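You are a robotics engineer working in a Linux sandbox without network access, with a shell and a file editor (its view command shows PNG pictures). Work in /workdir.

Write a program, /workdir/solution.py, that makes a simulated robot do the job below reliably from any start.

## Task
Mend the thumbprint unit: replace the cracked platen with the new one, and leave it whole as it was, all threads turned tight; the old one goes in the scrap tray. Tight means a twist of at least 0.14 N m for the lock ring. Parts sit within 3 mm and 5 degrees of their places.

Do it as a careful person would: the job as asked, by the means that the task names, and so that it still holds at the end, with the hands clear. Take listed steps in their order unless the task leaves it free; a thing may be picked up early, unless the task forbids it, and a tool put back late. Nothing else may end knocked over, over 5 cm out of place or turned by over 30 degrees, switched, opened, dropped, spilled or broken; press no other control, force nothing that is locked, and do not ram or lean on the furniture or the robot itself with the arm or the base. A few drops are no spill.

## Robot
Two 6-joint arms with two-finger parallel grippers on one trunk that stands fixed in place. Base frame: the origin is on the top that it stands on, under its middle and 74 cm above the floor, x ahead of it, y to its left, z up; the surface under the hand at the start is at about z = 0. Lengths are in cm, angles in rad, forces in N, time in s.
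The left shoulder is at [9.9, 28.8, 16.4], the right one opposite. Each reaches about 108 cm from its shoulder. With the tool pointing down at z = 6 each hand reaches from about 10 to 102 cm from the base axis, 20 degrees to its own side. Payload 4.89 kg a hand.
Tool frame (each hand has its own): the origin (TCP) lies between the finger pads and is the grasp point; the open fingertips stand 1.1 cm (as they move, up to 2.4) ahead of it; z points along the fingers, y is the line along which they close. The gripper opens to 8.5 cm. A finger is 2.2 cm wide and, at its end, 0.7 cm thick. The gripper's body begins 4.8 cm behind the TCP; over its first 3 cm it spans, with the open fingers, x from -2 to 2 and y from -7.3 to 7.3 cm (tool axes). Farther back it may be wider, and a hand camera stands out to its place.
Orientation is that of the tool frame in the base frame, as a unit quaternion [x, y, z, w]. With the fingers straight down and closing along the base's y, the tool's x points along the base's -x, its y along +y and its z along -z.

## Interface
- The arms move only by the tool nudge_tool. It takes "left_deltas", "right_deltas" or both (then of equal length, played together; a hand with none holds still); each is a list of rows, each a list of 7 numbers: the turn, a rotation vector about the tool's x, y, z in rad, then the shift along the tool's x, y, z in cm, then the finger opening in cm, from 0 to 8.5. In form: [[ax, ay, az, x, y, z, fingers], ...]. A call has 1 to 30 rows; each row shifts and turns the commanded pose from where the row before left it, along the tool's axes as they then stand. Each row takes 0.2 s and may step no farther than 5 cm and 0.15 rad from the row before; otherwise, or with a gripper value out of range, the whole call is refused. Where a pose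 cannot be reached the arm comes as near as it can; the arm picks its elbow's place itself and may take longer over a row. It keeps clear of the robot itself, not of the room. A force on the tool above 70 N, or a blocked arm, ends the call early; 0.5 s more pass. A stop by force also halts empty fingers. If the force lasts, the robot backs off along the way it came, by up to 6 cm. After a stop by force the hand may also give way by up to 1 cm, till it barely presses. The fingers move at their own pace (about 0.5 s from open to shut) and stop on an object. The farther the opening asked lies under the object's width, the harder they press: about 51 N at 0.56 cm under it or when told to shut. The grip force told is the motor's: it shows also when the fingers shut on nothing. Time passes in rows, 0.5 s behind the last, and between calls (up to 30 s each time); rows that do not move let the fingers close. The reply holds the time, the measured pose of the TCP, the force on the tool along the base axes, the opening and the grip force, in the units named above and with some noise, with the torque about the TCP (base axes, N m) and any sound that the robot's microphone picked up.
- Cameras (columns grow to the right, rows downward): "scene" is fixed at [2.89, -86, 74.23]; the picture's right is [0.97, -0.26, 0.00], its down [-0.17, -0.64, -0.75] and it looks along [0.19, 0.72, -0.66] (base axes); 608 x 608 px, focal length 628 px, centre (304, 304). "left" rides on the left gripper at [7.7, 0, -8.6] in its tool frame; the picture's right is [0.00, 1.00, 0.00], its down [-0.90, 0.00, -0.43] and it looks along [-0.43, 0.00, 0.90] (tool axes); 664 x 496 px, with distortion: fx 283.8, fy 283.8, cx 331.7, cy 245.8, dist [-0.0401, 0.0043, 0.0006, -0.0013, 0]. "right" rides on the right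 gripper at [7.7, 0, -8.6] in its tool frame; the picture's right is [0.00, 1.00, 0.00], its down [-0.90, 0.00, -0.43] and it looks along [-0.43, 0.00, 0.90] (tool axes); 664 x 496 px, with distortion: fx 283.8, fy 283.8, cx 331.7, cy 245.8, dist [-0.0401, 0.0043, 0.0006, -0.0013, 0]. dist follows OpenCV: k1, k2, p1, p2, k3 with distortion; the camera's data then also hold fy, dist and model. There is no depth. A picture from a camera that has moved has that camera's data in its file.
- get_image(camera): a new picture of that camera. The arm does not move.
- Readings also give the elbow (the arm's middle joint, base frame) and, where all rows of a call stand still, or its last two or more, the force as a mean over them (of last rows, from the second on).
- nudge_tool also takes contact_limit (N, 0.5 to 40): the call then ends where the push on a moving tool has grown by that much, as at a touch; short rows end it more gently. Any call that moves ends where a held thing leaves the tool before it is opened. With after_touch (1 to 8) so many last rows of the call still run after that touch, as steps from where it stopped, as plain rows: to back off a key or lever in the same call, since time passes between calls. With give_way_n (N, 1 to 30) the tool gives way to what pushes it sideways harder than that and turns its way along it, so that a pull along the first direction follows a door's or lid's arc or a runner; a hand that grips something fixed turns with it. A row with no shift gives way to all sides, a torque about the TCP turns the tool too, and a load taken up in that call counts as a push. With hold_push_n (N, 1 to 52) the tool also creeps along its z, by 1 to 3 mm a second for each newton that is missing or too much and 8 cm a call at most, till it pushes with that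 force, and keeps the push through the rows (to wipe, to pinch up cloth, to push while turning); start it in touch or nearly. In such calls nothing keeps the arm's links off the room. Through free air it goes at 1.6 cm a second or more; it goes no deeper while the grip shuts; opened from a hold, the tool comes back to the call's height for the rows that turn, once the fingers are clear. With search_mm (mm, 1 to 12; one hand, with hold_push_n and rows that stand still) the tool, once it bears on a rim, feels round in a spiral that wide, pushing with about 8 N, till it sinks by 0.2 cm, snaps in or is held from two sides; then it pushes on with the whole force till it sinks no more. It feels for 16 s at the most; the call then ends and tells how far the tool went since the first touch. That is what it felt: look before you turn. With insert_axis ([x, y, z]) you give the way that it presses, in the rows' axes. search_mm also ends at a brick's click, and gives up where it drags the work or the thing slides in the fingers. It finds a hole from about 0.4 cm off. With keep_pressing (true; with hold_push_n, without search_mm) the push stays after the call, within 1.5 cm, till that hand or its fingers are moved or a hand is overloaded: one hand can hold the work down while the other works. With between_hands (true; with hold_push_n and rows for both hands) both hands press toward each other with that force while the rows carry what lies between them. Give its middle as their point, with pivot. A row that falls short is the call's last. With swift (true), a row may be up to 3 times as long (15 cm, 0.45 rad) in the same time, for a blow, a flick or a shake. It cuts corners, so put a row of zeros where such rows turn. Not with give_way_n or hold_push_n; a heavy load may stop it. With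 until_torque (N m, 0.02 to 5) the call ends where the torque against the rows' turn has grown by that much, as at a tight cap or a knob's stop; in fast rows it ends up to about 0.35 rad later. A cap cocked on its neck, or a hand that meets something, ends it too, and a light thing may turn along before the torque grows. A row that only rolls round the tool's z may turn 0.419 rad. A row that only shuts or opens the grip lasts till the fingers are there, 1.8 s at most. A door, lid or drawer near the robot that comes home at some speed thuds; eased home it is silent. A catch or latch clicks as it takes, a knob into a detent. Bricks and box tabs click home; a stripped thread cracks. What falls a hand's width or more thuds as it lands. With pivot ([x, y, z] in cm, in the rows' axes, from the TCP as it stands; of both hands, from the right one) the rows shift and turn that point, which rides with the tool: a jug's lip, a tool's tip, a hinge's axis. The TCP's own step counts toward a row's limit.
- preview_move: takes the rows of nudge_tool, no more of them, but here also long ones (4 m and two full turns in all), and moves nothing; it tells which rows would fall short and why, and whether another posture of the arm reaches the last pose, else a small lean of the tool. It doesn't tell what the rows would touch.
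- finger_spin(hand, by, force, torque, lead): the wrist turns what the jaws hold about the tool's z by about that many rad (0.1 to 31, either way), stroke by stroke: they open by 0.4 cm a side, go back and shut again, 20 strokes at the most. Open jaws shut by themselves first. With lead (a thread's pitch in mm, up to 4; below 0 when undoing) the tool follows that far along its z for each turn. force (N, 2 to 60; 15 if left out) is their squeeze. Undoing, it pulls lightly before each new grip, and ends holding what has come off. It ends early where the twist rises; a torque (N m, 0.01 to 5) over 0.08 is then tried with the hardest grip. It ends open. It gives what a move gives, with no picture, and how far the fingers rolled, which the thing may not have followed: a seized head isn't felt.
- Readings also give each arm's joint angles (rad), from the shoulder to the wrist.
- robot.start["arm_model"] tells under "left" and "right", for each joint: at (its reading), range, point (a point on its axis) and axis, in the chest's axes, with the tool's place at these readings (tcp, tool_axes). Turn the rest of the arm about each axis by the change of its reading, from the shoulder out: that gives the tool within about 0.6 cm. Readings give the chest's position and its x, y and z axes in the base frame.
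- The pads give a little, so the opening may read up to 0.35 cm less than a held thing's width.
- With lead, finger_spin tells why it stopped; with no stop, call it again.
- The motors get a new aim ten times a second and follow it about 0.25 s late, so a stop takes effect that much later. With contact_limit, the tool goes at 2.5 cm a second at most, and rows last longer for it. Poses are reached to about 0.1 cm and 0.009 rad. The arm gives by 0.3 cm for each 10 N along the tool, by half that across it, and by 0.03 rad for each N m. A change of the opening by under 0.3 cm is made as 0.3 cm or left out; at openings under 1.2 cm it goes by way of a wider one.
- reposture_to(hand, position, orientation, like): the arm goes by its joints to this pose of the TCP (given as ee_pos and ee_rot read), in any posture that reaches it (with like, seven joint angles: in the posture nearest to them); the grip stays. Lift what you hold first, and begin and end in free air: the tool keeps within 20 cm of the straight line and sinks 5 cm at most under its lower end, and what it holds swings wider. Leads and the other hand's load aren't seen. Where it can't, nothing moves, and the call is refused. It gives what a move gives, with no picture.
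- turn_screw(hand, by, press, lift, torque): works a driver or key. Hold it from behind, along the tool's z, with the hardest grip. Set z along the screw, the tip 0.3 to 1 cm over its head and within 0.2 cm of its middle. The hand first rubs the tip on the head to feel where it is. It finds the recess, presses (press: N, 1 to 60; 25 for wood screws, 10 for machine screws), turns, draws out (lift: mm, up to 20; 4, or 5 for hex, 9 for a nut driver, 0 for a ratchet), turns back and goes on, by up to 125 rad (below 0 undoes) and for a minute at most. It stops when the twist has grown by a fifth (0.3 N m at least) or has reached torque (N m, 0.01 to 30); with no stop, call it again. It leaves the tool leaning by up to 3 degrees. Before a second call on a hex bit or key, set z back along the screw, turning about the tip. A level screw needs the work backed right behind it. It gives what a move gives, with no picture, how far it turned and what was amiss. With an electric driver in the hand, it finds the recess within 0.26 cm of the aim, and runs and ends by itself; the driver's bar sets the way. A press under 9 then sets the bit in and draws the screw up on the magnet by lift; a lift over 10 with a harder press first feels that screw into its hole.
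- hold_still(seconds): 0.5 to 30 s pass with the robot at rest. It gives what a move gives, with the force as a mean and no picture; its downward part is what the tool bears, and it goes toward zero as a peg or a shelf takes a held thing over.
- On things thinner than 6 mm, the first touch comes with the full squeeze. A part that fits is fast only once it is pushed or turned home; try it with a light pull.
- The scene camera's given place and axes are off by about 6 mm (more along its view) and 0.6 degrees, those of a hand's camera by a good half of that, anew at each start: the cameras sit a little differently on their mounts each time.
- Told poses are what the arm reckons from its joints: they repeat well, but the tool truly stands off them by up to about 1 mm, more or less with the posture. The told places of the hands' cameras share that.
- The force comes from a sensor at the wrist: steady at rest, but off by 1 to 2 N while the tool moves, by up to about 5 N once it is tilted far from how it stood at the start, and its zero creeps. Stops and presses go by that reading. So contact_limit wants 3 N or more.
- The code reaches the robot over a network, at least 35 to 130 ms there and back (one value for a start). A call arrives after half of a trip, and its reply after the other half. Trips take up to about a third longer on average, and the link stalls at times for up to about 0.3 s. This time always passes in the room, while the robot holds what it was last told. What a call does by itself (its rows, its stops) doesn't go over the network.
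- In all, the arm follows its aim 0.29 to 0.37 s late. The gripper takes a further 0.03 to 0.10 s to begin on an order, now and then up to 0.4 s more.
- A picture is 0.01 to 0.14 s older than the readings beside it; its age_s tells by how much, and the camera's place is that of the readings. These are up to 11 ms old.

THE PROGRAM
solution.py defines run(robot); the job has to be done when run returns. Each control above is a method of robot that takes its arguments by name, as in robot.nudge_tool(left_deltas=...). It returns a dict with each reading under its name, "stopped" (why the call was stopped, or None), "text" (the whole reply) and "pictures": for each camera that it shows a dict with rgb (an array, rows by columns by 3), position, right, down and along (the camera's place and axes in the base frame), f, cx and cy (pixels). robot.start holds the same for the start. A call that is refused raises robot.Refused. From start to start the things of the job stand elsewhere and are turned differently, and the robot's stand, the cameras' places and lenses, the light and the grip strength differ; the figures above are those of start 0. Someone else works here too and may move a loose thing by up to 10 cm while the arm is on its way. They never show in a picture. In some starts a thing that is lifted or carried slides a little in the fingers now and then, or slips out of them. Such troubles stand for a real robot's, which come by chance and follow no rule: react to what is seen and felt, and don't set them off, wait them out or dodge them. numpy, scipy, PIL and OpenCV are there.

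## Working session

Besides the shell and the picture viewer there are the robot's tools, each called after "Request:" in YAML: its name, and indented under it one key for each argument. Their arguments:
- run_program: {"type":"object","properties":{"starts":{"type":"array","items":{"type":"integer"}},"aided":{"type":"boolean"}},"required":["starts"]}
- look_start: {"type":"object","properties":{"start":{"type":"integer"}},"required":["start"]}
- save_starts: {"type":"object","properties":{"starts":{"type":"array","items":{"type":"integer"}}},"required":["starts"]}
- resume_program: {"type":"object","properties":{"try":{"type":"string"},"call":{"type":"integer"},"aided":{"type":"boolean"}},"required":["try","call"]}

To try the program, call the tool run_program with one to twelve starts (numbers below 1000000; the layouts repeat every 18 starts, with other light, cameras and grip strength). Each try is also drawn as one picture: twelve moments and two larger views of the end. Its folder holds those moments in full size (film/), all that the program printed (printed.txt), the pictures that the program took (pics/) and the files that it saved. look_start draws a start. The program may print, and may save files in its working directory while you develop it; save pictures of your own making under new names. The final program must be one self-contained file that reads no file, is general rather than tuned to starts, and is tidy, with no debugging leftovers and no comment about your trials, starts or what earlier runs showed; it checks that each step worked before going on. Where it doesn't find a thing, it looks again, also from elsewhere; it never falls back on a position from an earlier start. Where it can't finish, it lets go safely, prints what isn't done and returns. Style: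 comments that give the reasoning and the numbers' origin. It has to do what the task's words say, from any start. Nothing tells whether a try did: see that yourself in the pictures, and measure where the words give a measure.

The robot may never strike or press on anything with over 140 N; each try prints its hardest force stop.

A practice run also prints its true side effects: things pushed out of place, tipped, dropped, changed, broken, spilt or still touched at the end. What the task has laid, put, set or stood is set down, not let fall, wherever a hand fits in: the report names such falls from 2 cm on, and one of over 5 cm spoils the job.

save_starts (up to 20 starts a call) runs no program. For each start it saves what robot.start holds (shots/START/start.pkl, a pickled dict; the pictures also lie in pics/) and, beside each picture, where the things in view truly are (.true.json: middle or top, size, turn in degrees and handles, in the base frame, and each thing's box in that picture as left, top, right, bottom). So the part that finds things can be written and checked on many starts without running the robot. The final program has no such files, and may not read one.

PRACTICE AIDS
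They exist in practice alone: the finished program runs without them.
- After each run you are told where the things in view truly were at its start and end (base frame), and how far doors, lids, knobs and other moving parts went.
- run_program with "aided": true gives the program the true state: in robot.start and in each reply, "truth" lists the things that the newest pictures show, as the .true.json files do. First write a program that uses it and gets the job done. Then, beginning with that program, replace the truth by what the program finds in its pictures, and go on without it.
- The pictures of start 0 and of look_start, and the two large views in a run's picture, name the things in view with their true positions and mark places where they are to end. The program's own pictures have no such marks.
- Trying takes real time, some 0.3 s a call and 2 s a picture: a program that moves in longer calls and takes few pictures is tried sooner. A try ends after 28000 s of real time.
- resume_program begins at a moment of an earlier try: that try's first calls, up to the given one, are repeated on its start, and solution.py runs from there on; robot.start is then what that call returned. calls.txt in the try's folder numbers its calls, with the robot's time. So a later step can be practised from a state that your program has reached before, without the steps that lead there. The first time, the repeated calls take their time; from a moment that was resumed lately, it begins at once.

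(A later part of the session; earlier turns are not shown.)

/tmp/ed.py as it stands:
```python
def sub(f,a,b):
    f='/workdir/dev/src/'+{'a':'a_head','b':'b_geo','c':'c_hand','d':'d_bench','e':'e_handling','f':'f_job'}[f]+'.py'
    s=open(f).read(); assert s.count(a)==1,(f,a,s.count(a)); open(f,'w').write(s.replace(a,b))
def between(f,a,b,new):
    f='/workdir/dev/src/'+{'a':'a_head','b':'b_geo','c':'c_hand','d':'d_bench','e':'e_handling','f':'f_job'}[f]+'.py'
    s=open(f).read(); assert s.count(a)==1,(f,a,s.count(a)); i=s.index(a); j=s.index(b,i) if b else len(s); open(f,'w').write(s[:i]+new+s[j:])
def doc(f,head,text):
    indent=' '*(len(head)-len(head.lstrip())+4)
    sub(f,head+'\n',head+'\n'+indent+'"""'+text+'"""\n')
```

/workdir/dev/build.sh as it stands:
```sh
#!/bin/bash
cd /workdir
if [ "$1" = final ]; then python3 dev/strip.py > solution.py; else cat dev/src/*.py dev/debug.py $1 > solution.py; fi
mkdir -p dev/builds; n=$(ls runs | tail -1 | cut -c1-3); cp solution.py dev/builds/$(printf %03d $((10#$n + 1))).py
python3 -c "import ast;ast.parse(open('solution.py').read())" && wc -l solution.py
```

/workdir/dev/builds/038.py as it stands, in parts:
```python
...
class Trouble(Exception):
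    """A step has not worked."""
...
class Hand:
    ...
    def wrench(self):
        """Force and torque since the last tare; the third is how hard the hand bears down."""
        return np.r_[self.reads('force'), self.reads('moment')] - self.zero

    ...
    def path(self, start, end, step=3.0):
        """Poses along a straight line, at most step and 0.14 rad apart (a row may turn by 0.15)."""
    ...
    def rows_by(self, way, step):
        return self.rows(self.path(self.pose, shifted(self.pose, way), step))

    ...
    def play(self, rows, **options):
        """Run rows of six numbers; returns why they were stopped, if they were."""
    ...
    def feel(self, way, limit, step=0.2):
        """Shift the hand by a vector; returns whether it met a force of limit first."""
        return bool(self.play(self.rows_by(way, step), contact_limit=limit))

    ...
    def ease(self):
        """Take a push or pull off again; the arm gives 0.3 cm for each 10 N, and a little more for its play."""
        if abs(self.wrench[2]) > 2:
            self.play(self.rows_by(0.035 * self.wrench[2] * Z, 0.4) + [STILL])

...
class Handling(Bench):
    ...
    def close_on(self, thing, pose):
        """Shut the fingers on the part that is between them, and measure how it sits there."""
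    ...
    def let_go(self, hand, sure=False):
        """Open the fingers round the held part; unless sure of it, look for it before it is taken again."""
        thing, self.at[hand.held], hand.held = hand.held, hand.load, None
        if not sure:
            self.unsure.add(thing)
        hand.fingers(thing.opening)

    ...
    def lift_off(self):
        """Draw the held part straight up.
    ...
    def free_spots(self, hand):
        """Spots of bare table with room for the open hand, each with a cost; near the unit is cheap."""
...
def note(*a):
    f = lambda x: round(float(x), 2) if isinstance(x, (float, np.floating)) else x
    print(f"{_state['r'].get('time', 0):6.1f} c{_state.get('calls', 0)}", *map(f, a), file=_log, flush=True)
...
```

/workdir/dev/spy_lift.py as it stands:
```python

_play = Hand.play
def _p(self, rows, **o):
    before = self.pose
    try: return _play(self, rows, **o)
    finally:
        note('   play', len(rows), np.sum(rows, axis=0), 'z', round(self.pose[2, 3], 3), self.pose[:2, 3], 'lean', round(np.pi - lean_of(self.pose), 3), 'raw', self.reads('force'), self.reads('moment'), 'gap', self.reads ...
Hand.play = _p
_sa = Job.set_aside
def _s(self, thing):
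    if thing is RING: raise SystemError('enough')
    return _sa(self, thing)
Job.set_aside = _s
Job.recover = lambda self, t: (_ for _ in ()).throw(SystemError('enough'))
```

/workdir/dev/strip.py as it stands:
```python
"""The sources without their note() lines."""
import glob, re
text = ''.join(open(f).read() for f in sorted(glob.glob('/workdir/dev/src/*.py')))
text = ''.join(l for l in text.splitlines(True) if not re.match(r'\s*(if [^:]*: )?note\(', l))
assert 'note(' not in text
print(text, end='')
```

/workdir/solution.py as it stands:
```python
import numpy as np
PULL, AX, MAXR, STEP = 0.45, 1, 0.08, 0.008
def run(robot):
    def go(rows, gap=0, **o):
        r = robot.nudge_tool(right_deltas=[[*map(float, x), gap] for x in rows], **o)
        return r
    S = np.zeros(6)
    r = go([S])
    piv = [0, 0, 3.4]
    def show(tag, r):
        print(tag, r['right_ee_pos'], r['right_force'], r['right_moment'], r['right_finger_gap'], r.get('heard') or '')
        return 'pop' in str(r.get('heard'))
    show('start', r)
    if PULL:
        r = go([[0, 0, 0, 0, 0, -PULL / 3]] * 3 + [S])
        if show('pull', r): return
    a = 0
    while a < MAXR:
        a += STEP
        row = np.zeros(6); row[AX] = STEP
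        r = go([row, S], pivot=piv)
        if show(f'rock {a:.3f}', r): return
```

```bash
cd /workdir && python3 - <<'E'
import sys; sys.path.insert(0,'/tmp')
from ed import *
between('e','    def lift_off(self):','    def free_spots(self, hand):','''    def lift_off(self):
        """Draw the held part straight up, and make sure that the unit stays behind.

        A push fit may hold more than the 19 N that the unit weighs, but lets go when rocked with some
        0.5 N m. The unit withstands that only while most of its weight is on the table, so the pull is
        brought back to 7 N, which is 2.5 mm of the arm's give, before each rock.
        """
        hand = self.hand
        for count in range(10):
            hand.play(hand.rows_by((0.25 + 0.035 * hand.wrench[2]) * Z, 0.13) + [STILL])
            note('pull', count, hand.wrench)
            if hand.wrench[2] < -4:
                rock = np.r_[(0.02 + 0.003 * count) * (X, Y, -X, -Y)[count % 4], 0, 0, 0]
                hand.play([rock, STILL, STILL, -rock, STILL], pivot=list(hand.grasp[:3, 3]))
            elif not hand.feel(max(CLEAR - hand.lowest, 1) * Z, 8, 0.5):
                return
        raise Trouble(f'the {hand.held.name} does not come off')

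''')
E
dev/build.sh dev/spy_lift.py
```

```text
1651 solution.py
```

Request:
run_program:
  starts: [210,116,118,129,144,10,9,150,154,155,103,124]
  aided: true

```text
start 210: the program ran to its end; ended at 98 s after 80 calls; force stops 0; side effects: none; picture: runs/048_start210/film.png
truly, at the start (base frame, cm): thumbprint unit middle [13.4, 6.8, 3.2], turned -106.0 degrees; platen middle [28.7, 1.8, 1.6], turned 12.0 degrees; finger guide middle [13.4, 6.8, 6.9], turned -106.0 degrees; cracked platen middle [13.4, 6.8, 7.1], turned -106.0 degrees; scrap tray top [22.0, 29.0, 0.4], turned -90.0 degrees; scrap tray middle [22.0, 29.0, 1.4], turned -90.0 degrees
truly, at the end (base frame, cm): thumbprint unit middle [13.4, 6.8, 3.2], turned -106.0 degrees; platen middle [28.7, 1.8, 1.6], turned 12.0 degrees; lock ring middle [13.4, 6.8, 7.0], turned -106.0 degrees; finger guide middle [19.0, -9.0, 1.9], turned -106.0 degrees; cracked platen middle [13.4, 6.8, 7.1], turned -106.0 degrees; scrap tray top [22.0, 29.0, 0.4], turned -90.0 degrees; leaflet middle [42.7, -32.8, 13.3], turned -77.0 degrees; scrap tray middle [22.0, 29.0, 1.4], turned -90.0 degrees
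CRASH SystemError('enough')
time 97.6 calls 80 pics 16

start 116: the program ran to its end; ended at 93 s after 79 calls; force stops 0; side effects: none; picture: runs/048_start116/film.png
truly, at the start (base frame, cm): thumbprint unit middle [17.4, -5.8, 3.2], turned -73.0 degrees; platen middle [32.5, -3.1, 1.6], turned -110.0 degrees; lock ring middle [17.4, -5.8, 7.0], turned -73.0 degrees; finger guide middle [17.4, -5.8, 6.9], turned -73.0 degrees; cracked platen middle [17.4, -5.8, 7.1], turned -73.0 degrees; leaflet middle [41.8, -35.8, 13.3], turned -85.0 degrees
truly, at the end (base frame, cm): thumbprint unit middle [17.4, -5.9, 3.2], turned -73.0 degrees; platen middle [32.5, -3.1, 1.6], turned -110.0 degrees; lock ring middle [17.4, -5.9, 7.0], turned -73.0 degrees; finger guide middle [3.0, -14.1, 1.9], turned -28.0 degrees; cracked platen middle [17.4, -5.9, 7.1], turned -73.0 degrees; scrap tray top [27.0, 19.0, 0.4], turned -90.0 degrees; scrap tray middle [27.0, 19.0, 1.4], turned -90.0 degrees; leaflet middle [41.8, -35.8, 13.3], turned -85.0 degrees
CRASH SystemError('enough')
time 93.0 calls 79 pics 16

start 118: the program ran to its end; ended at 102 s after 91 calls; force stops 0; side effects: none; picture: runs/048_start118/film.png
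truly, at the start (base frame, cm): thumbprint unit middle [15.3, 15.0, 3.2], turned 110.0 degrees; platen middle [4.5, 8.9, 1.6], turned -3.0 degrees; finger guide middle [15.3, 15.0, 6.9], turned 110.0 degrees; scrap tray top [22.6, -11.3, 0.4], turned 135.0 degrees; scrap tray middle [22.6, -11.3, 1.4], turned 135.0 degrees
truly, at the end (base frame, cm): thumbprint unit middle [15.2, 15.0, 3.2], turned 110.0 degrees; platen middle [4.5, 8.9, 1.6], turned -3.0 degrees; lock ring middle [15.2, 15.0, 7.0], turned 110.0 degrees; finger guide middle [15.2, 15.0, 6.9], turned 110.0 degrees; cracked platen middle [15.2, 15.0, 7.1], turned 110.0 degrees; scrap tray top [22.6, -11.3, 0.4], turned 135.0 degrees; scrap tray middle [22.6, -11.3, 1.4], turned 135.0 degrees
Trouble: the finger guide does not come off
CRASH SystemError('enough')
time 102.1 calls 91 pics 15

start 129: the program ran to its end; ended at 99 s after 81 calls; force stops 0; side effects: none; picture: runs/048_start129/film.png
truly, at the start (base frame, cm): thumbprint unit middle [25.0, -8.9, 3.2], turned -135.0 degrees; platen middle [26.5, -26.2, 1.6], turned -70.0 degrees; lock ring middle [25.0, -8.9, 7.0], turned -135.0 degrees; finger guide middle [25.0, -8.9, 6.9], turned -135.0 degrees; cracked platen middle [25.0, -8.9, 7.1], turned -135.0 degrees; scrap tray top [27.0, 19.0, 0.4], turned -90.0 degrees; leaflet middle [50.3, -31.5, 13.3], turned -78.0 degrees
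truly, at the end (base frame, cm): thumbprint unit middle [25.0, -8.9, 3.2], turned -135.0 degrees; platen middle [26.5, -26.2, 1.6], turned -70.0 degrees; lock ring middle [25.0, -8.9, 7.0], turned -135.0 degrees; finger guide middle [9.0, -14.0, 1.9], turned -135.0 degrees; cracked platen middle [25.0, -8.9, 7.1], turned -135.0 degrees; scrap tray top [27.0, 19.0, 0.4], turned -90.0 degrees; scrap tray middle [27.0, 19.0, 1.4], turned -90.0 degrees; leaflet middle [50.3, -31.5, 13.3], turned -78.0 degrees
CRASH SystemError('enough')
time 98.8 calls 81 pics 16

start 144: the program ran to its end; ended at 90 s after 76 calls; force stops 0; side effects: none; picture: runs/048_start144/film.png
truly, at the start (base frame, cm): thumbprint unit middle [15.6, 0.4, 3.2], turned -126.0 degrees; platen middle [24.9, -15.1, 1.6], turned -26.0 degrees; finger guide middle [15.6, 0.4, 6.9], turned -126.0 degrees; cracked platen middle [15.6, 0.4, 7.1], turned -126.0 degrees; leaflet middle [50.8, -33.1, 13.3], turned -89.0 degrees
truly, at the end (base frame, cm): thumbprint unit middle [15.6, 0.4, 3.2], turned -126.0 degrees; platen middle [24.9, -15.1, 1.6], turned -26.0 degrees; lock ring middle [15.6, 0.4, 7.0], turned -126.0 degrees; finger guide middle [32.0, -3.0, 1.9], turned -126.0 degrees; cracked platen middle [15.6, 0.4, 7.1], turned -126.0 degrees; scrap tray top [22.0, 29.0, 0.4], turned -90.0 degrees; scrap tray middle [22.0, 29.0, 1.4], turned -90.0 degrees; leaflet middle [50.8, -33.1, 13.3], turned -89.0 degrees
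CRASH SystemError('enough')
time 90.2 calls 76 pics 16

start 10: the program ran to its end; ended at 89 s after 80 calls; force stops 0; side effects: none; picture: runs/048_start10/film.png
truly, at the start (base frame, cm): thumbprint unit middle [15.3, 15.0, 3.2], turned 110.0 degrees; platen middle [4.5, 8.9, 1.6], turned -3.0 degrees; finger guide middle [15.3, 15.0, 6.9], turned 110.0 degrees; cracked platen middle [15.3, 15.0, 7.1], turned 110.0 degrees; scrap tray top [22.6, -11.3, 0.4], turned 135.0 degrees; scrap tray middle [22.6, -11.3, 1.4], turned 135.0 degrees
truly, at the end (base frame, cm): thumbprint unit middle [15.3, 15.0, 3.2], turned 110.0 degrees; platen middle [4.5, 8.9, 1.6], turned -3.0 degrees; finger guide middle [32.0, 15.0, 1.9], turned 110.0 degrees; scrap tray top [22.6, -11.3, 0.4], turned 135.0 degrees; scrap tray middle [22.6, -11.3, 1.4], turned 135.0 degrees
CRASH SystemError('enough')
time 88.8 calls 80 pics 16

start 9: the program ran to its end; ended at 91 s after 80 calls; force stops 0; side effects: none; picture: runs/048_start9/film.png
truly, at the start (base frame, cm): thumbprint unit middle [20.0, 2.5, 3.2], turned -152.0 degrees; platen middle [20.4, -27.5, 1.6], turned 141.0 degrees; finger guide middle [20.0, 2.5, 6.9], turned -152.0 degrees; cracked platen middle [20.0, 2.5, 7.1], turned -152.0 degrees; scrap tray top [22.0, 24.0, 0.4], turned -90.0 degrees; leaflet middle [50.2, -36.8, 13.3], turned -92.0 degrees; scrap tray middle [22.0, 24.0, 1.4], turned -90.0 degrees
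truly, at the end (base frame, cm): thumbprint unit middle [20.0, 2.5, 3.2], turned -152.0 degrees; platen middle [20.4, -27.5, 1.6], turned 141.0 degrees; lock ring middle [20.0, 2.5, 7.0], turned -152.0 degrees; finger guide middle [35.0, -4.9, 1.9], turned -152.0 degrees; cracked platen middle [20.0, 2.5, 7.1], turned -152.0 degrees; scrap tray top [22.0, 24.0, 0.4], turned -90.0 degrees; scrap tray middle [22.0, 24.0, 1.4], turned -90.0 degrees; leaflet middle [50.2, -36.8, 13.3], turned -92.0 degrees
CRASH SystemError('enough')
time 91.0 calls 80 pics 16

start 150: the program ran to its end; ended at 91 s after 78 calls; force stops 0; side effects: none; picture: runs/048_start150/film.png
truly, at the start (base frame, cm): thumbprint unit middle [28.9, -5.0, 3.2], turned -95.0 degrees; finger guide middle [28.9, -5.0, 6.9], turned -95.0 degrees; cracked platen middle [28.9, -5.0, 7.1], turned -95.0 degrees; leaflet middle [44.9, -45.7, 13.3], turned -101.0 degrees
truly, at the end (base frame, cm): thumbprint unit middle [28.8, -5.0, 3.2], turned -95.0 degrees; platen middle [13.8, -11.8, 1.6], turned 175.0 degrees; lock ring middle [28.8, -5.0, 7.0], turned -95.0 degrees; finger guide middle [43.0, -13.9, 1.9], turned -95.0 degrees; cracked platen middle [28.8, -5.0, 7.1], turned -95.0 degrees; scrap tray top [22.0, 14.0, 0.4], turned -90.0 degrees; leaflet middle [44.9, -45.7, 13.3], turned -101.0 degrees; scrap tray middle [22.0, 14.0, 1.4], turned -90.0 degrees
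CRASH SystemError('enough')
time 91.5 calls 78 pics 16

start 154: the program ran to its end; ended at 88 s after 79 calls; force stops 0; side effects: none; picture: runs/048_start154/film.png
truly, at the start (base frame, cm): thumbprint unit middle [15.3, 15.0, 3.2], turned 110.0 degrees; platen middle [4.5, 8.9, 1.6], turned -3.0 degrees; finger guide middle [15.3, 15.0, 6.9], turned 110.0 degrees; cracked platen middle [15.3, 15.0, 7.1], turned 110.0 degrees; scrap tray top [22.6, -11.3, 0.4], turned 135.0 degrees; scrap tray middle [22.6, -11.3, 1.4], turned 135.0 degrees
truly, at the end (base frame, cm): thumbprint unit middle [15.2, 15.0, 3.2], turned 110.0 degrees; platen middle [4.5, 8.9, 1.6], turned -3.0 degrees; lock ring middle [15.2, 15.0, 7.0], turned 110.0 degrees; finger guide middle [32.1, 14.9, 1.9], turned 110.0 degrees; scrap tray top [22.6, -11.3, 0.4], turned 135.0 degrees; scrap tray middle [22.6, -11.3, 1.4], turned 135.0 degrees
CRASH SystemError('enough')
time 88.2 calls 79 pics 16

start 155: the program ran to its end; ended at 92 s after 80 calls; force stops 0; side effects: none; picture: runs/048_start155/film.png
truly, at the start (base frame, cm): thumbprint unit middle [31.6, -13.3, 3.2], turned -69.0 degrees; platen middle [23.5, -36.3, 1.6], turned 110.0 degrees; finger guide middle [31.6, -13.3, 6.9], turned -69.0 degrees; cracked platen middle [31.6, -13.3, 7.1], turned -69.0 degrees; scrap tray top [27.0, 19.0, 0.4], turned -90.0 degrees; leaflet middle [53.7, -41.5, 13.3], turned -90.0 degrees
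truly, at the end (base frame, cm): thumbprint unit middle [31.6, -13.3, 3.2], turned -69.0 degrees; platen middle [23.5, -36.3, 1.6], turned 110.0 degrees; lock ring middle [31.6, -13.3, 7.0], turned -69.0 degrees; finger guide middle [48.0, -9.9, 1.9], turned -69.0 degrees; cracked platen middle [31.6, -13.3, 7.1], turned -69.0 degrees; scrap tray top [27.0, 19.0, 0.4], turned -90.0 degrees; leaflet middle [53.7, -41.5, 13.3], turned -90.0 degrees; scrap tray middle [27.0, 19.0, 1.4], turned -90.0 degrees
CRASH SystemError('enough')
time 92.1 calls 80 pics 16

start 103: the program ran to its end; ended at 89 s after 79 calls; force stops 0; side effects: none; picture: runs/048_start103/film.png
truly, at the start (base frame, cm): thumbprint unit middle [20.7, 3.1, 3.2], turned -68.0 degrees; platen middle [31.8, -26.2, 1.6], turned -120.0 degrees; finger guide middle [20.7, 3.1, 6.9], turned -68.0 degrees; cracked platen middle [20.7, 3.1, 7.1], turned -68.0 degrees; scrap tray top [32.0, 24.0, 0.4], turned -90.0 degrees; leaflet middle [49.8, -34.0, 13.3], turned -83.0 degrees; scrap tray middle [32.0, 24.0, 1.4], turned -90.0 degrees
truly, at the end (base frame, cm): thumbprint unit middle [20.6, 3.0, 3.2], turned -68.0 degrees; platen middle [31.8, -26.2, 1.6], turned -120.0 degrees; lock ring middle [20.6, 3.0, 7.0], turned -68.0 degrees; finger guide middle [16.0, -12.9, 1.9], turned -68.0 degrees; cracked platen middle [20.6, 3.0, 7.1], turned -68.0 degrees; scrap tray top [32.0, 24.0, 0.4], turned -90.0 degrees; leaflet middle [49.8, -34.0, 13.3], turned -83.0 degrees; scrap tray middle [32.0, 24.0, 1.4], turned -90.0 degrees
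CRASH SystemError('enough')
time 88.7 calls 79 pics 16

start 124: the program ran to its end; ended at 95 s after 79 calls; force stops 0; side effects: none; picture: runs/048_start124/film.png
truly, at the start (base frame, cm): thumbprint unit middle [31.8, -10.6, 3.2], turned -6.0 degrees; platen middle [12.9, -10.9, 1.6], turned 151.0 degrees; lock ring middle [31.8, -10.6, 7.0], turned -6.0 degrees; finger guide middle [31.8, -10.6, 6.9], turned -6.0 degrees; cracked platen middle [31.8, -10.6, 7.1], turned -6.0 degrees; scrap tray top [27.0, 19.0, 0.4], turned -90.0 degrees; leaflet middle [56.3, -41.5, 13.3], turned -92.0 degrees; scrap tray middle [27.0, 19.0, 1.4], turned -90.0 degrees
truly, at the end (base frame, cm): thumbprint unit middle [31.8, -10.6, 3.2], turned -6.0 degrees; platen middle [12.9, -10.9, 1.6], turned 151.0 degrees; lock ring middle [31.8, -10.6, 7.0], turned -6.0 degrees; finger guide middle [42.1, -24.0, 1.9], turned -6.0 degrees; cracked platen middle [31.8, -10.6, 7.1], turned -6.0 degrees; scrap tray top [27.0, 19.0, 0.4], turned -90.0 degrees; leaflet middle [56.3, -41.5, 13.3], turned -92.0 degrees; scrap tray middle [27.0, 19.0, 1.4], turned -90.0 degrees
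CRASH SystemError('enough')
time 94.7 calls 79 pics 16
```

```bash
cd /workdir && for d in runs/048_*; do echo $d $(grep -c " pull " $d/log.txt) $(grep " pull " $d/log.txt | awk '{gsub(/[][]/," "); print $7}' | tr '\n' ' '); done; sed -n '/closed finger/,$p' runs/048_start118/log.txt | cut -c1-230 | head -50
```

```text
runs/048_start10 2 -6. -0.5
runs/048_start103 2 -9.4 -1.3
runs/048_start116 2 -8. -0.5
runs/048_start118 10 -5.1 -10. -7. -6.4 -6.5 -8.6 -6.5 -6.3 -10.5 -2.6
runs/048_start124 2 -5.8 -0.6
runs/048_start129 2 -10.1 -0.7
runs/048_start144 1 -0.9
runs/048_start150 2 -6.6 -0.3
runs/048_start154 1 -0.4
runs/048_start155 2 -6.1 -0.7
runs/048_start210 2 -7.3 -0.4
runs/048_start9 2 -6.5 -0.7
  68.5 c67 closed finger guide 5.48 [-0.1 -0.2  1. ]
  68.5 c68   v014 l [15.39 14.98  8.39] -2.79 unit15.2,15.0,0.0/y110 plat4.5,8.9,0.0 ring15.2,15.0,5.6 guid15.3,15.0,5.0/y110 old15.2,15.0,5.5 tray22.6,-11.3,0.0
  68.5 c68 held finger guide [-0.07  0.   -0.  ] -0.02
  68.5 c69    SOUND heard snap [0.0, 0.1, -0.1] [0.0, 1.6, -5.2]
  70.2 c69    play 4 [-0.    0.   -0.   -0.    0.   -0.28] z 8.42 [15.37 15.04] lean 0.0 raw [ 0.   1.6 -5.2] [ 0.01  0.09 -0.03] gap 5.48 0
  70.2 c69 pull 0 [-0.9   1.3  -5.1   0.05 -0.03 -0.04]
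  71.9 c70    play 5 [0. 0. 0. 0. 0. 0.] z 8.42 [15.37 15.04] lean 0.0 raw [-0.5  0.8 -5.8] [-0.03  0.   -0.03] gap 5.48 0
  73.0 c71    play 2 [ 0.    0.    0.    0.    0.   -0.05] z 8.42 [15.36 15.04] lean 0.0 raw [  1.2  -1.2 -10.1] [ 0.01  0.04 -0.02] gap 5.48 0
  73.0 c71 pull 1 [  0.3   -1.5  -10.     0.05  -0.08  -0.03]
  74.8 c72    play 5 [0. 0. 0. 0. 0. 0.] z 8.42 [15.37 15.04] lean 0.0 raw [ -1.8   1.9 -10.3] [-0.01  0.06 -0.01] gap 5.48 0
  75.9 c73    play 2 [ 0.    0.   -0.   -0.   -0.    0.11] z 8.42 [15.36 15.04] lean 0.0 raw [ 0.2  0.2 -7.1] [-0.05  0.04 -0.02] gap 5.48 0
  75.9 c73 pull 2 [-0.7  -0.1  -7.   -0.01 -0.08 -0.03]
  77.7 c74    play 5 [0. 0. 0. 0. 0. 0.] z 8.41 [15.36 15.04] lean 0.0 raw [-2.3  2.1 -6.2] [0.02 0.06 0.  ] gap 5.48 0
  78.8 c75    play 2 [ 0.   -0.    0.   -0.    0.   -0.04] z 8.41 [15.36 15.04] lean 0.0 raw [-2.3  1.8 -6.5] [0.07 0.06 0.  ] gap 5.48 0
  78.8 c75 pull 3 [-3.2   1.5  -6.4   0.11 -0.06 -0.01]
  80.5 c76    play 5 [0. 0. 0. 0. 0. 0.] z 8.41 [15.37 15.04] lean 0.0 raw [-2.4  2.5 -6.5] [-0.03  0.03 -0.01] gap 5.48 0
  81.7 c77    play 2 [ 0.    0.    0.    0.    0.   -0.03] z 8.41 [15.37 15.04] lean 0.0 raw [-2.4  2.4 -6.6] [-0.01  0.04 -0.02] gap 5.48 0
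  81.7 c77 pull 4 [-3.3   2.1  -6.5   0.03 -0.08 -0.03]
  83.4 c78    play 5 [0. 0. 0. 0. 0. 0.] z 8.41 [15.37 15.04] lean 0.0 raw [-1.8  2.2 -8.6] [ 0.03  0.1  -0.01] gap 5.48 0
  84.5 c79    play 2 [0.   0.   0.   0.   0.   0.05] z 8.41 [15.37 15.04] lean 0.0 raw [-1.   2.2 -8.7] [0.   0.14 0.01] gap 5.48 0
  84.5 c79 pull 5 [-1.9   1.9  -8.6   0.04  0.02  0.  ]
  86.3 c80    play 5 [0. 0. 0. 0. 0. 0.] z 8.41 [15.39 15.05] lean 0.0 raw [ 0.4  0.2 -7. ] [-0.05  0.05  0.02] gap 5.48 0
  87.4 c81    play 2 [-0.   -0.    0.    0.    0.   -0.01] z 8.41 [15.39 15.05] lean 0.0 raw [ 0.7  0.  -6.6] [-0.05  0.04  0.02] gap 5.48 0
  87.4 c81 pull 6 [-0.2  -0.3  -6.5  -0.01 -0.08  0.01]
  89.1 c82    play 5 [0. 0. 0. 0. 0. 0.] z 8.41 [15.39 15.05] lean 0.0 raw [ 0.   0.  -6.4] [-0.08 -0.01 -0.01] gap 5.48 0
  90.3 c83    play 2 [-0.    0.   -0.   -0.    0.   -0.03] z 8.41 [15.39 15.05] lean 0.0 raw [ 0.3 -0.2 -6.4] [-0.06 -0.03 -0.01] gap 5.48 0
  90.3 c83 pull 7 [-0.6  -0.5  -6.3  -0.02 -0.15 -0.02]
  92.0 c84    play 5 [0. 0. 0. 0. 0. 0.] z 8.41 [15.4  15.05] lean 0.0 raw [-2.2  3.3 -6.5] [-0.11  0.08  0.03] gap 5.48 0
  93.2 c85    play 2 [ 0.    0.    0.    0.    0.   -0.03] z 8.41 [15.39 15.05] lean 0.0 raw [  1.2  -0.1 -10.6] [-0.1   0.11  0.02] gap 5.48 0
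  93.2 c85 pull 8 [  0.3   -0.4  -10.5   -0.06  -0.01   0.01]
  94.9 c86    play 5 [0. 0. 0. 0. 0. 0.] z 8.41 [15.39 15.05] lean 0.0 raw [ 2.3  0.2 -9.8] [0.04 0.27 0.05] gap 5.48 0
  96.1 c87    play 2 [ 0.   -0.   -0.   -0.   -0.    0.09] z 8.41 [15.38 15.03] lean 0.0 raw [-1.5  1.9 -2.7] [-0.1  -0.02 -0.01] gap 5.48 0
  96.1 c87 pull 9 [-2.4   1.6  -2.6  -0.06 -0.14 -0.02]
  97.0 c88    play 11 [-0.    0.   -0.   -0.    0.01 -5.19] z 8.41 [15.36 15.04] lean 0.0 raw [-1.5  1.6 -0.5] [-0.01  0.03 -0.03] gap 5.48 0
  97.0 c88 TROUBLE the finger guide does not come off
  98.5 c89    play 9 [ 0.   0.   0.   0.   0.  -0.8] z 8.41 [15.36 15.04] lean 0.0 raw [-0.6  0.9 -0.3] [-0.01  0.04 -0.03] gap 5.48 0
  99.6 c90    play 1 [0. 0. 0. 0. 0. 0.] z 8.41 [15.36 15.04] lean 0.0 raw [ 0.1  0.2 -0.4] [-0.03  0.01  0.  ] gap 7.28 7.2
 102.1 c91    play 9 [ 0.    0.    0.   -0.    0.   -7.59] z 16.0 [15.35 15.03] lean 0.0 raw [ 0.9  0.8 -0.4] [-0.13  0.14  0.  ] gap 7.28 7.2
 102.1 c91 CRASH Traceback (most recent call last):
  File "solution.py", line 1633, in run
    try: _run(_Spy(robot))
         ~~~~^^^^^^^^^^^^^
  File "solution.py", line 1581, in run
    if job.attempt(step):
       ~~~~~~~~~~~^^^^^^
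  File "solution.py", line 1544, in attempt
    self.recover(trouble)
    ~~~~~~~~~~~~^^^^^^^^^
  File "solution.py", line 1651, in <lambda>
    Job.recover = lambda self, t: (_ for _ in ()).throw(SystemError('enough'))
```

```bash
cd /workdir && sed -n '/STEP take off/,/closed finger/p' runs/048_start118/log.txt | cut -c1-200; for d in runs/017_start9 runs/027_start10 runs/033_start116 runs/033_start118 runs/034_start129 runs/035_start144 runs/036_start15[0-5]; do echo == $d; sed -n '/STEP take off the finger/,/STEP undo/p' $d/log.txt | grep -E "SOUND|pull|closed" | cut -c1-90 | head -22; done; echo; for f in runs/0[23]*_start*/log.txt runs/048*/log.txt; do sed -n '/STEP take off the finger/,/STEP undo/p' $f | grep -q "heard snap" && echo snap $f; done
```

```text
  55.5 c56 STEP take off the finger guide
  55.5 c57 chose 27 [15.36 15.01  8.4 ] -2.8 0.0
  57.7 c59    play 4 [-0.    0.   -0.26  0.03 -0.05  6.19] z 12.9 [15.3  14.96] lean 0.0 raw [0.9 0.3 1.3] [-0.03  0.14  0.03] gap 7.24 7.2
  57.7 c60   v013 l [15.3  14.96 12.9 ] -2.8 unit15.3,15.0,0.0/y110 plat4.5,8.9,0.0 ring15.3,15.0,5.6 guid15.3,15.0,5.0/y110 old15.3,15.0,5.5 tray22.6,-11.3,0.0
  57.7 c60 see unit [15.41 14.99] 109.7 1.74 [0.84]
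  59.0 c61    play 2 [ 0.    0.   -0.    0.11  0.    1.05] z 11.77 [15.51 15.01] lean 0.0 raw [ 0.4 -0.1  0.7] [0.01 0.04 0.  ] gap 7.24 7.2
  62.1 c62    play 12 [ 0.   -0.    0.   -0.11 -0.03  3.37] z 8.37 [15.41 14.96] lean 0.0 raw [ 1.1 -0.2  0.2] [ 0.02  0.13 -0.02] gap 7.24 7.2
  63.3 c63    play 2 [ 0.    0.    0.01  0.01 -0.03 -0.03] z 8.38 [15.42 14.96] lean 0.0 raw [ 0.9 -0.3  0.2] [ 0.05  0.11 -0.02] gap 7.24 7.2
  64.4 c64    play 2 [ 0.   -0.    0.01 -0.   -0.04 -0.02] z 8.51 [15.33 15.05] lean 0.0 raw [ 0.7 -0.6  0.3] [ 0.07  0.08 -0.02] gap 7.24 7.2
  65.5 c65    play 2 [ 0.   -0.   -0.    0.05  0.08  0.11] z 8.4 [15.41 14.96] lean 0.01 raw [ 0.5 -0.3  0. ] [0.04 0.05 0.01] gap 7.24 7.2
  66.7 c66    play 2 [-0.    0.   -0.    0.01 -0.03  0.  ] z 8.39 [15.39 14.97] lean 0.0 raw [ 0.9  0.3 -0.1] [-0.04  0.12  0.01] gap 7.24 7.2
  66.7 c67    SOUND heard pop [0.2, 0.2, 0.0] [0.8, 0.1, 0.9]
  68.5 c67    play 1 [0. 0. 0. 0. 0. 0.] z 8.39 [15.39 14.98] lean 0.0 raw [0.8 0.1 0.9] [0.02 0.11 0.  ] gap 5.48 0
  68.5 c67 closed finger guide 5.48 [-0.1 -0.2  1. ]
== runs/017_start9
  68.2 c67    SOUND pop
  69.9 c67 closed finger guide 5.49 [0.6 0.6 0.2]
  69.9 c69    SOUND snap
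  71.5 c69 pull 0.01 [ 0.6  0.3 -9.5]
  73.6 c70 pull 0.01 [  2.    0.6 -13.2]
  75.7 c71 pull 0.03 [  1.8  -2.2 -11.2]
  77.8 c72 pull 0.03 [  0.9   0.2 -12.7]
  80.0 c73 pull 0.04 [  0.2   1.2 -12. ]
  82.1 c74 pull 0.04 [ -0.4  -1.6 -14.1]
  84.2 c75 pull 0.06 [  0.3  -0.5 -14.2]
  86.3 c76 pull 0.06 [  0.4  -0.2 -14.4]
  88.4 c77 pull 0.08 [  0.4  -0.9 -14.4]
  90.5 c78 pull 0.08 [  1.3   0.2 -13.2]
 301.1 c245 closed finger guide 5.49 [0.5 0.  0.4]
 302.7 c247 pull 0.01 [  1.4   1.2 -12.3]
 302.7 c248    SOUND pop
 304.8 c248 pull 0.01 [ 0.5 -0.1 -0.2]
== runs/027_start10
  66.6 c67    SOUND heard pop [0.0, 0.3, -0.9] [0.0, 0.1, 0.3]
  68.2 c67 closed finger guide 5.47 [0.3 0.3 0. ]
  68.2 c69    SOUND heard snap [0.5, 0.0, -0.3] [-2.3, 1.9, -11.9]
  69.8 c69 pull 0.01 [ -2.    2.1 -12.2]
  72.1 c70 pull 0.01 [ -0.8   0.7 -16.7]
  74.3 c71 pull 0.03 [ -0.3   0.  -18. ]
  76.6 c72 pull 0.03 [  0.2   0.1 -19.1]
  78.9 c73 pull 0.04 [  0.2  -0.3 -19.2]
  81.1 c74 pull 0.04 [  0.5   0.2 -18.8]
  83.4 c75 pull 0.06 [  0.3   0.3 -19.1]
  85.7 c76 pull 0.06 [  0.3   0.2 -18.9]
  87.9 c77 pull 0.08 [  0.6   0.  -18.9]
  90.2 c78 pull 0.08 [  0.2   0.4 -18.9]
 288.6 c281    SOUND heard pop, thud [0.5, -0.4, -0.4] [0.2, 0.5, 0.3]
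== runs/033_start116
  71.6 c66    SOUND heard pop [-0.5, 0.5, 0.7] [0.1, 0.2, 0.3]
  73.3 c66 closed finger guide 5.48 [-0.8  0.3  0.2]
  73.3 c68    SOUND heard snap [-2.4, -0.5, -11.7] [0.2, 0.2, 0.4]
  75.0 c68 pull 0.01 [ -2.7  -0.7 -12.2]
  77.3 c69 pull 0.01 [ -1.2  -1.5 -16.6]
  83.3 c72 closed finger guide 5.48 [-0.4  0.2  0.2]
  83.3 c74    SOUND heard pop [0.8, 0.4, -0.2] [0.1, 0.3, 0.5]
  85.0 c74 pull 0.03 [ 0.2  1.3 -0.5]
  85.0 c74 pull 0.03 [ 0.2  1.3 -0.5]
== runs/033_start118
  67.7 c67    SOUND heard pop [0.4, 0.2, -0.4] [0.4, -0.3, 0.5]
  69.5 c67 closed finger guide 5.48 [-0.4 -0.3  0.5]
  69.5 c69    SOUND heard snap [0.4, 0.0, -0.4] [-1.6, 1.5, -12.1]
  71.2 c69 pull 0.01 [ -2.4   1.5 -12.1]
  73.5 c70 pull 0.01 [  0.6  -0.8 -16.4]
  79.7 c73 closed finger guide 5.48 [0.1 0.2 0.4]
  79.7 c75    SOUND heard pop [0.4, 0.1, -0.4] [1.0, -0.2, -1.2]
  81.3 c75 pull 0.03 [ 0.3 -0.3 -0.9]
  81.3 c75 pull 0.03 [ 0.3 -0.3 -0.9]
== runs/034_start129
  75.5 c67    SOUND heard pop [-0.4, 0.2, -0.6] [-0.1, -0.7, 0.2]
  77.3 c67 closed finger guide 5.49 [-0.4 -0.3 -0.4]
  77.3 c69    SOUND heard snap [1.3, 2.4, -12.6] [-0.2, -0.6, 0.4]
  79.1 c69 pull 0.01 [  1.3   1.9 -12.4]
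  81.5 c70 pull 0.01 [  0.7   0.7 -17.2]
  87.7 c73 closed finger guide 5.49 [-0.2 -0.1  0. ]
  87.7 c75    SOUND heard pop [-0.7, 0.1, -0.7] [-0.5, -0.7, 0.2]
  89.4 c75 pull 0.03 [ 0.4 -0.3 -1. ]
  89.4 c75 pull 0.03 [ 0.4 -0.3 -1. ]
== runs/035_start144
  68.8 c64    SOUND heard pop [0.3, -0.1, 0.5] [0.2, -0.6, -1.0]
  70.7 c64 closed finger guide 5.48 [ 0.3 -0.3  0. ]
  70.7 c66    SOUND heard snap [-2.1, -1.5, -12.0] [0.1, -0.6, -1.2]
  72.4 c66 pull 0.01 [ -2.1  -1.7 -12.5]
  75.0 c67 pull 0.01 [  0.5   1.2 -16.4]
  81.2 c70 closed finger guide 5.48 [0.2 0.4 0.4]
  81.2 c72    SOUND heard pop [0.3, 0.2, -0.6] [0.3, -0.6, -0.9]
  82.9 c72 pull 0.03 [-0.3  0.  -0.6]
  82.9 c72 pull 0.03 [-0.3  0.  -0.6]
== runs/036_start150
  71.9 c66 closed finger guide 5.47 [-2.9  2.7  0.5]
  73.5 c68 pull 0.01 [ -0.5   4.6 -11. ]
  73.5 c68 pull 0.01 [ -0.5   4.6 -11. ]
  76.9 c70 closed finger guide 5.47 [ 0.  -0.2  0. ]
  76.9 c72    SOUND heard pop [-0.1, -0.1, -0.3] [-0.5, 0.2, -0.5]
  78.5 c72 pull 0.03 [ 0.5  0.2 -0.5]
  78.5 c72 pull 0.03 [ 0.5  0.2 -0.5]
== runs/036_start151
  73.0 c66 closed finger guide 5.49 [-0.1 -0.1 -0.1]
  74.7 c68 pull 0.01 [  1.1   2.  -14.3]
  74.7 c69    SOUND heard pop [-0.6, -0.2, 0.0] [-0.7, -0.2, 1.1]
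  77.1 c69 pull 0.01 [-0.4  0.2 -0.2]
== runs/036_start152
  74.9 c67 closed finger guide 5.48 [-0.3  0.3  1. ]
  76.5 c69 pull 0.01 [  1.5   2.4 -11.1]
  76.5 c69 pull 0.01 [  1.5   2.4 -11.1]
  80.0 c71 closed finger guide 5.48 [-0.1 -0.7 -0.1]
  80.0 c73    SOUND heard pop [0.6, -0.5, -0.4] [-0.3, 0.2, -0.1]
  81.7 c73 pull 0.03 [ 0.3 -0.3 -0.6]
  81.7 c73 pull 0.03 [ 0.3 -0.3 -0.6]
== runs/036_start153
  71.0 c64 closed finger guide 5.47 [-1.9 -2.7  1. ]
  72.7 c66 pull 0.01 [ -1.5  -1.8 -11.4]
  72.7 c66 pull 0.01 [ -1.5  -1.8 -11.4]
  76.5 c68 closed finger guide 5.47 [-0.2 -0.3  0. ]
  76.5 c70    SOUND heard pop [0.4, 0.1, -0.3] [0.4, -0.6, -0.3]
  78.2 c70 pull 0.03 [ 0.  -0.4 -0.8]
  78.2 c70 pull 0.03 [ 0.  -0.4 -0.8]
== runs/036_start154
  65.1 c63 closed finger guide 5.49 [-0.8  0.6  3.8]
  66.7 c65 pull 0.01 [  2.1  -3.2 -11.9]
  66.7 c65 pull 0.01 [  2.1  -3.2 -11.9]
  69.9 c67 closed finger guide 5.49 [0.1 0.3 0.4]
  71.5 c69 pull 0.03 [  0.1   0.2 -19.1]
  73.7 c70 pull 0.03 [  0.1  -0.2 -18.8]
  80.6 c74 closed finger guide 5.49 [0.1 0.2 0.4]
  80.6 c76    SOUND heard pop [0.2, -0.1, 0.0] [-0.6, -0.1, 0.2]
  82.3 c76 pull 0.04 [-0.4  0.1 -0.3]
  82.3 c76 pull 0.04 [-0.4  0.1 -0.3]
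== runs/036_start155
  72.2 c67 closed finger guide 5.47 [-3.  -2.1  0.8]
  73.9 c69 pull 0.01 [ -2.2  -2.  -15.3]
  73.9 c69 pull 0.01 [ -2.2  -2.  -15.3]
  77.7 c71 closed finger guide 5.47 [ 0.   0.  -0.2]
  79.3 c73 pull 0.03 [ -0.3   0.7 -19.8]
  81.6 c74 pull 0.03 [ -0.1   0.7 -19.4]
  83.9 c76    SOUND heard pop [-0.7, -0.2, 0.5] [-0.7, 0.1, -0.7]
  89.8 c79 closed finger guide 5.47 [-0.3  0.6  0.7]
  91.5 c81 pull 0.04 [0.2 0.6 0.1]
  91.5 c81 pull 0.04 [0.2 0.6 0.1]

snap runs/027_start10/log.txt
snap runs/033_start116/log.txt
snap runs/033_start118/log.txt
snap runs/034_start129/log.txt
snap runs/035_start144/log.txt
snap runs/048_start118/log.txt
```

```bash
cd /workdir && python3 - <<'E'
import sys; sys.path.insert(0,'/tmp')
from ed import *
between('e','        hand = self.hand\n        for count in range(10):','    def free_spots(self, hand):','''        hand, thing = self.hand, self.hand.held
        for rock, axis in product((0.02, 0.025, 0.03, 0.035, 0.04), (X, Y, None)):
            hand.play(hand.rows_by((0.25 + 0.035 * hand.wrench[2]) * Z, 0.13) + [STILL])
            note('pull', rock, hand.wrench)
            if hand.wrench[2] > -4:
                if not hand.feel(max(CLEAR - hand.lowest, 1) * Z, 8, 0.5):
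                    return
            elif axis is None:  # a fit that has snapped back under the fingers yields only to a fresh grip
                hand.ease()
                self.let_go(hand)
                self.close_on(thing, self.at[thing])
            else:
                row = np.r_[rock * axis, 0, 0, 0]
                hand.play([row, STILL, STILL, -row, STILL], pivot=list(hand.grasp[:3, 3]))
        raise Trouble(f'the {thing.name} does not come off')

''')
E
dev/build.sh dev/spy_lift.py
```

```text
1656 solution.py
```

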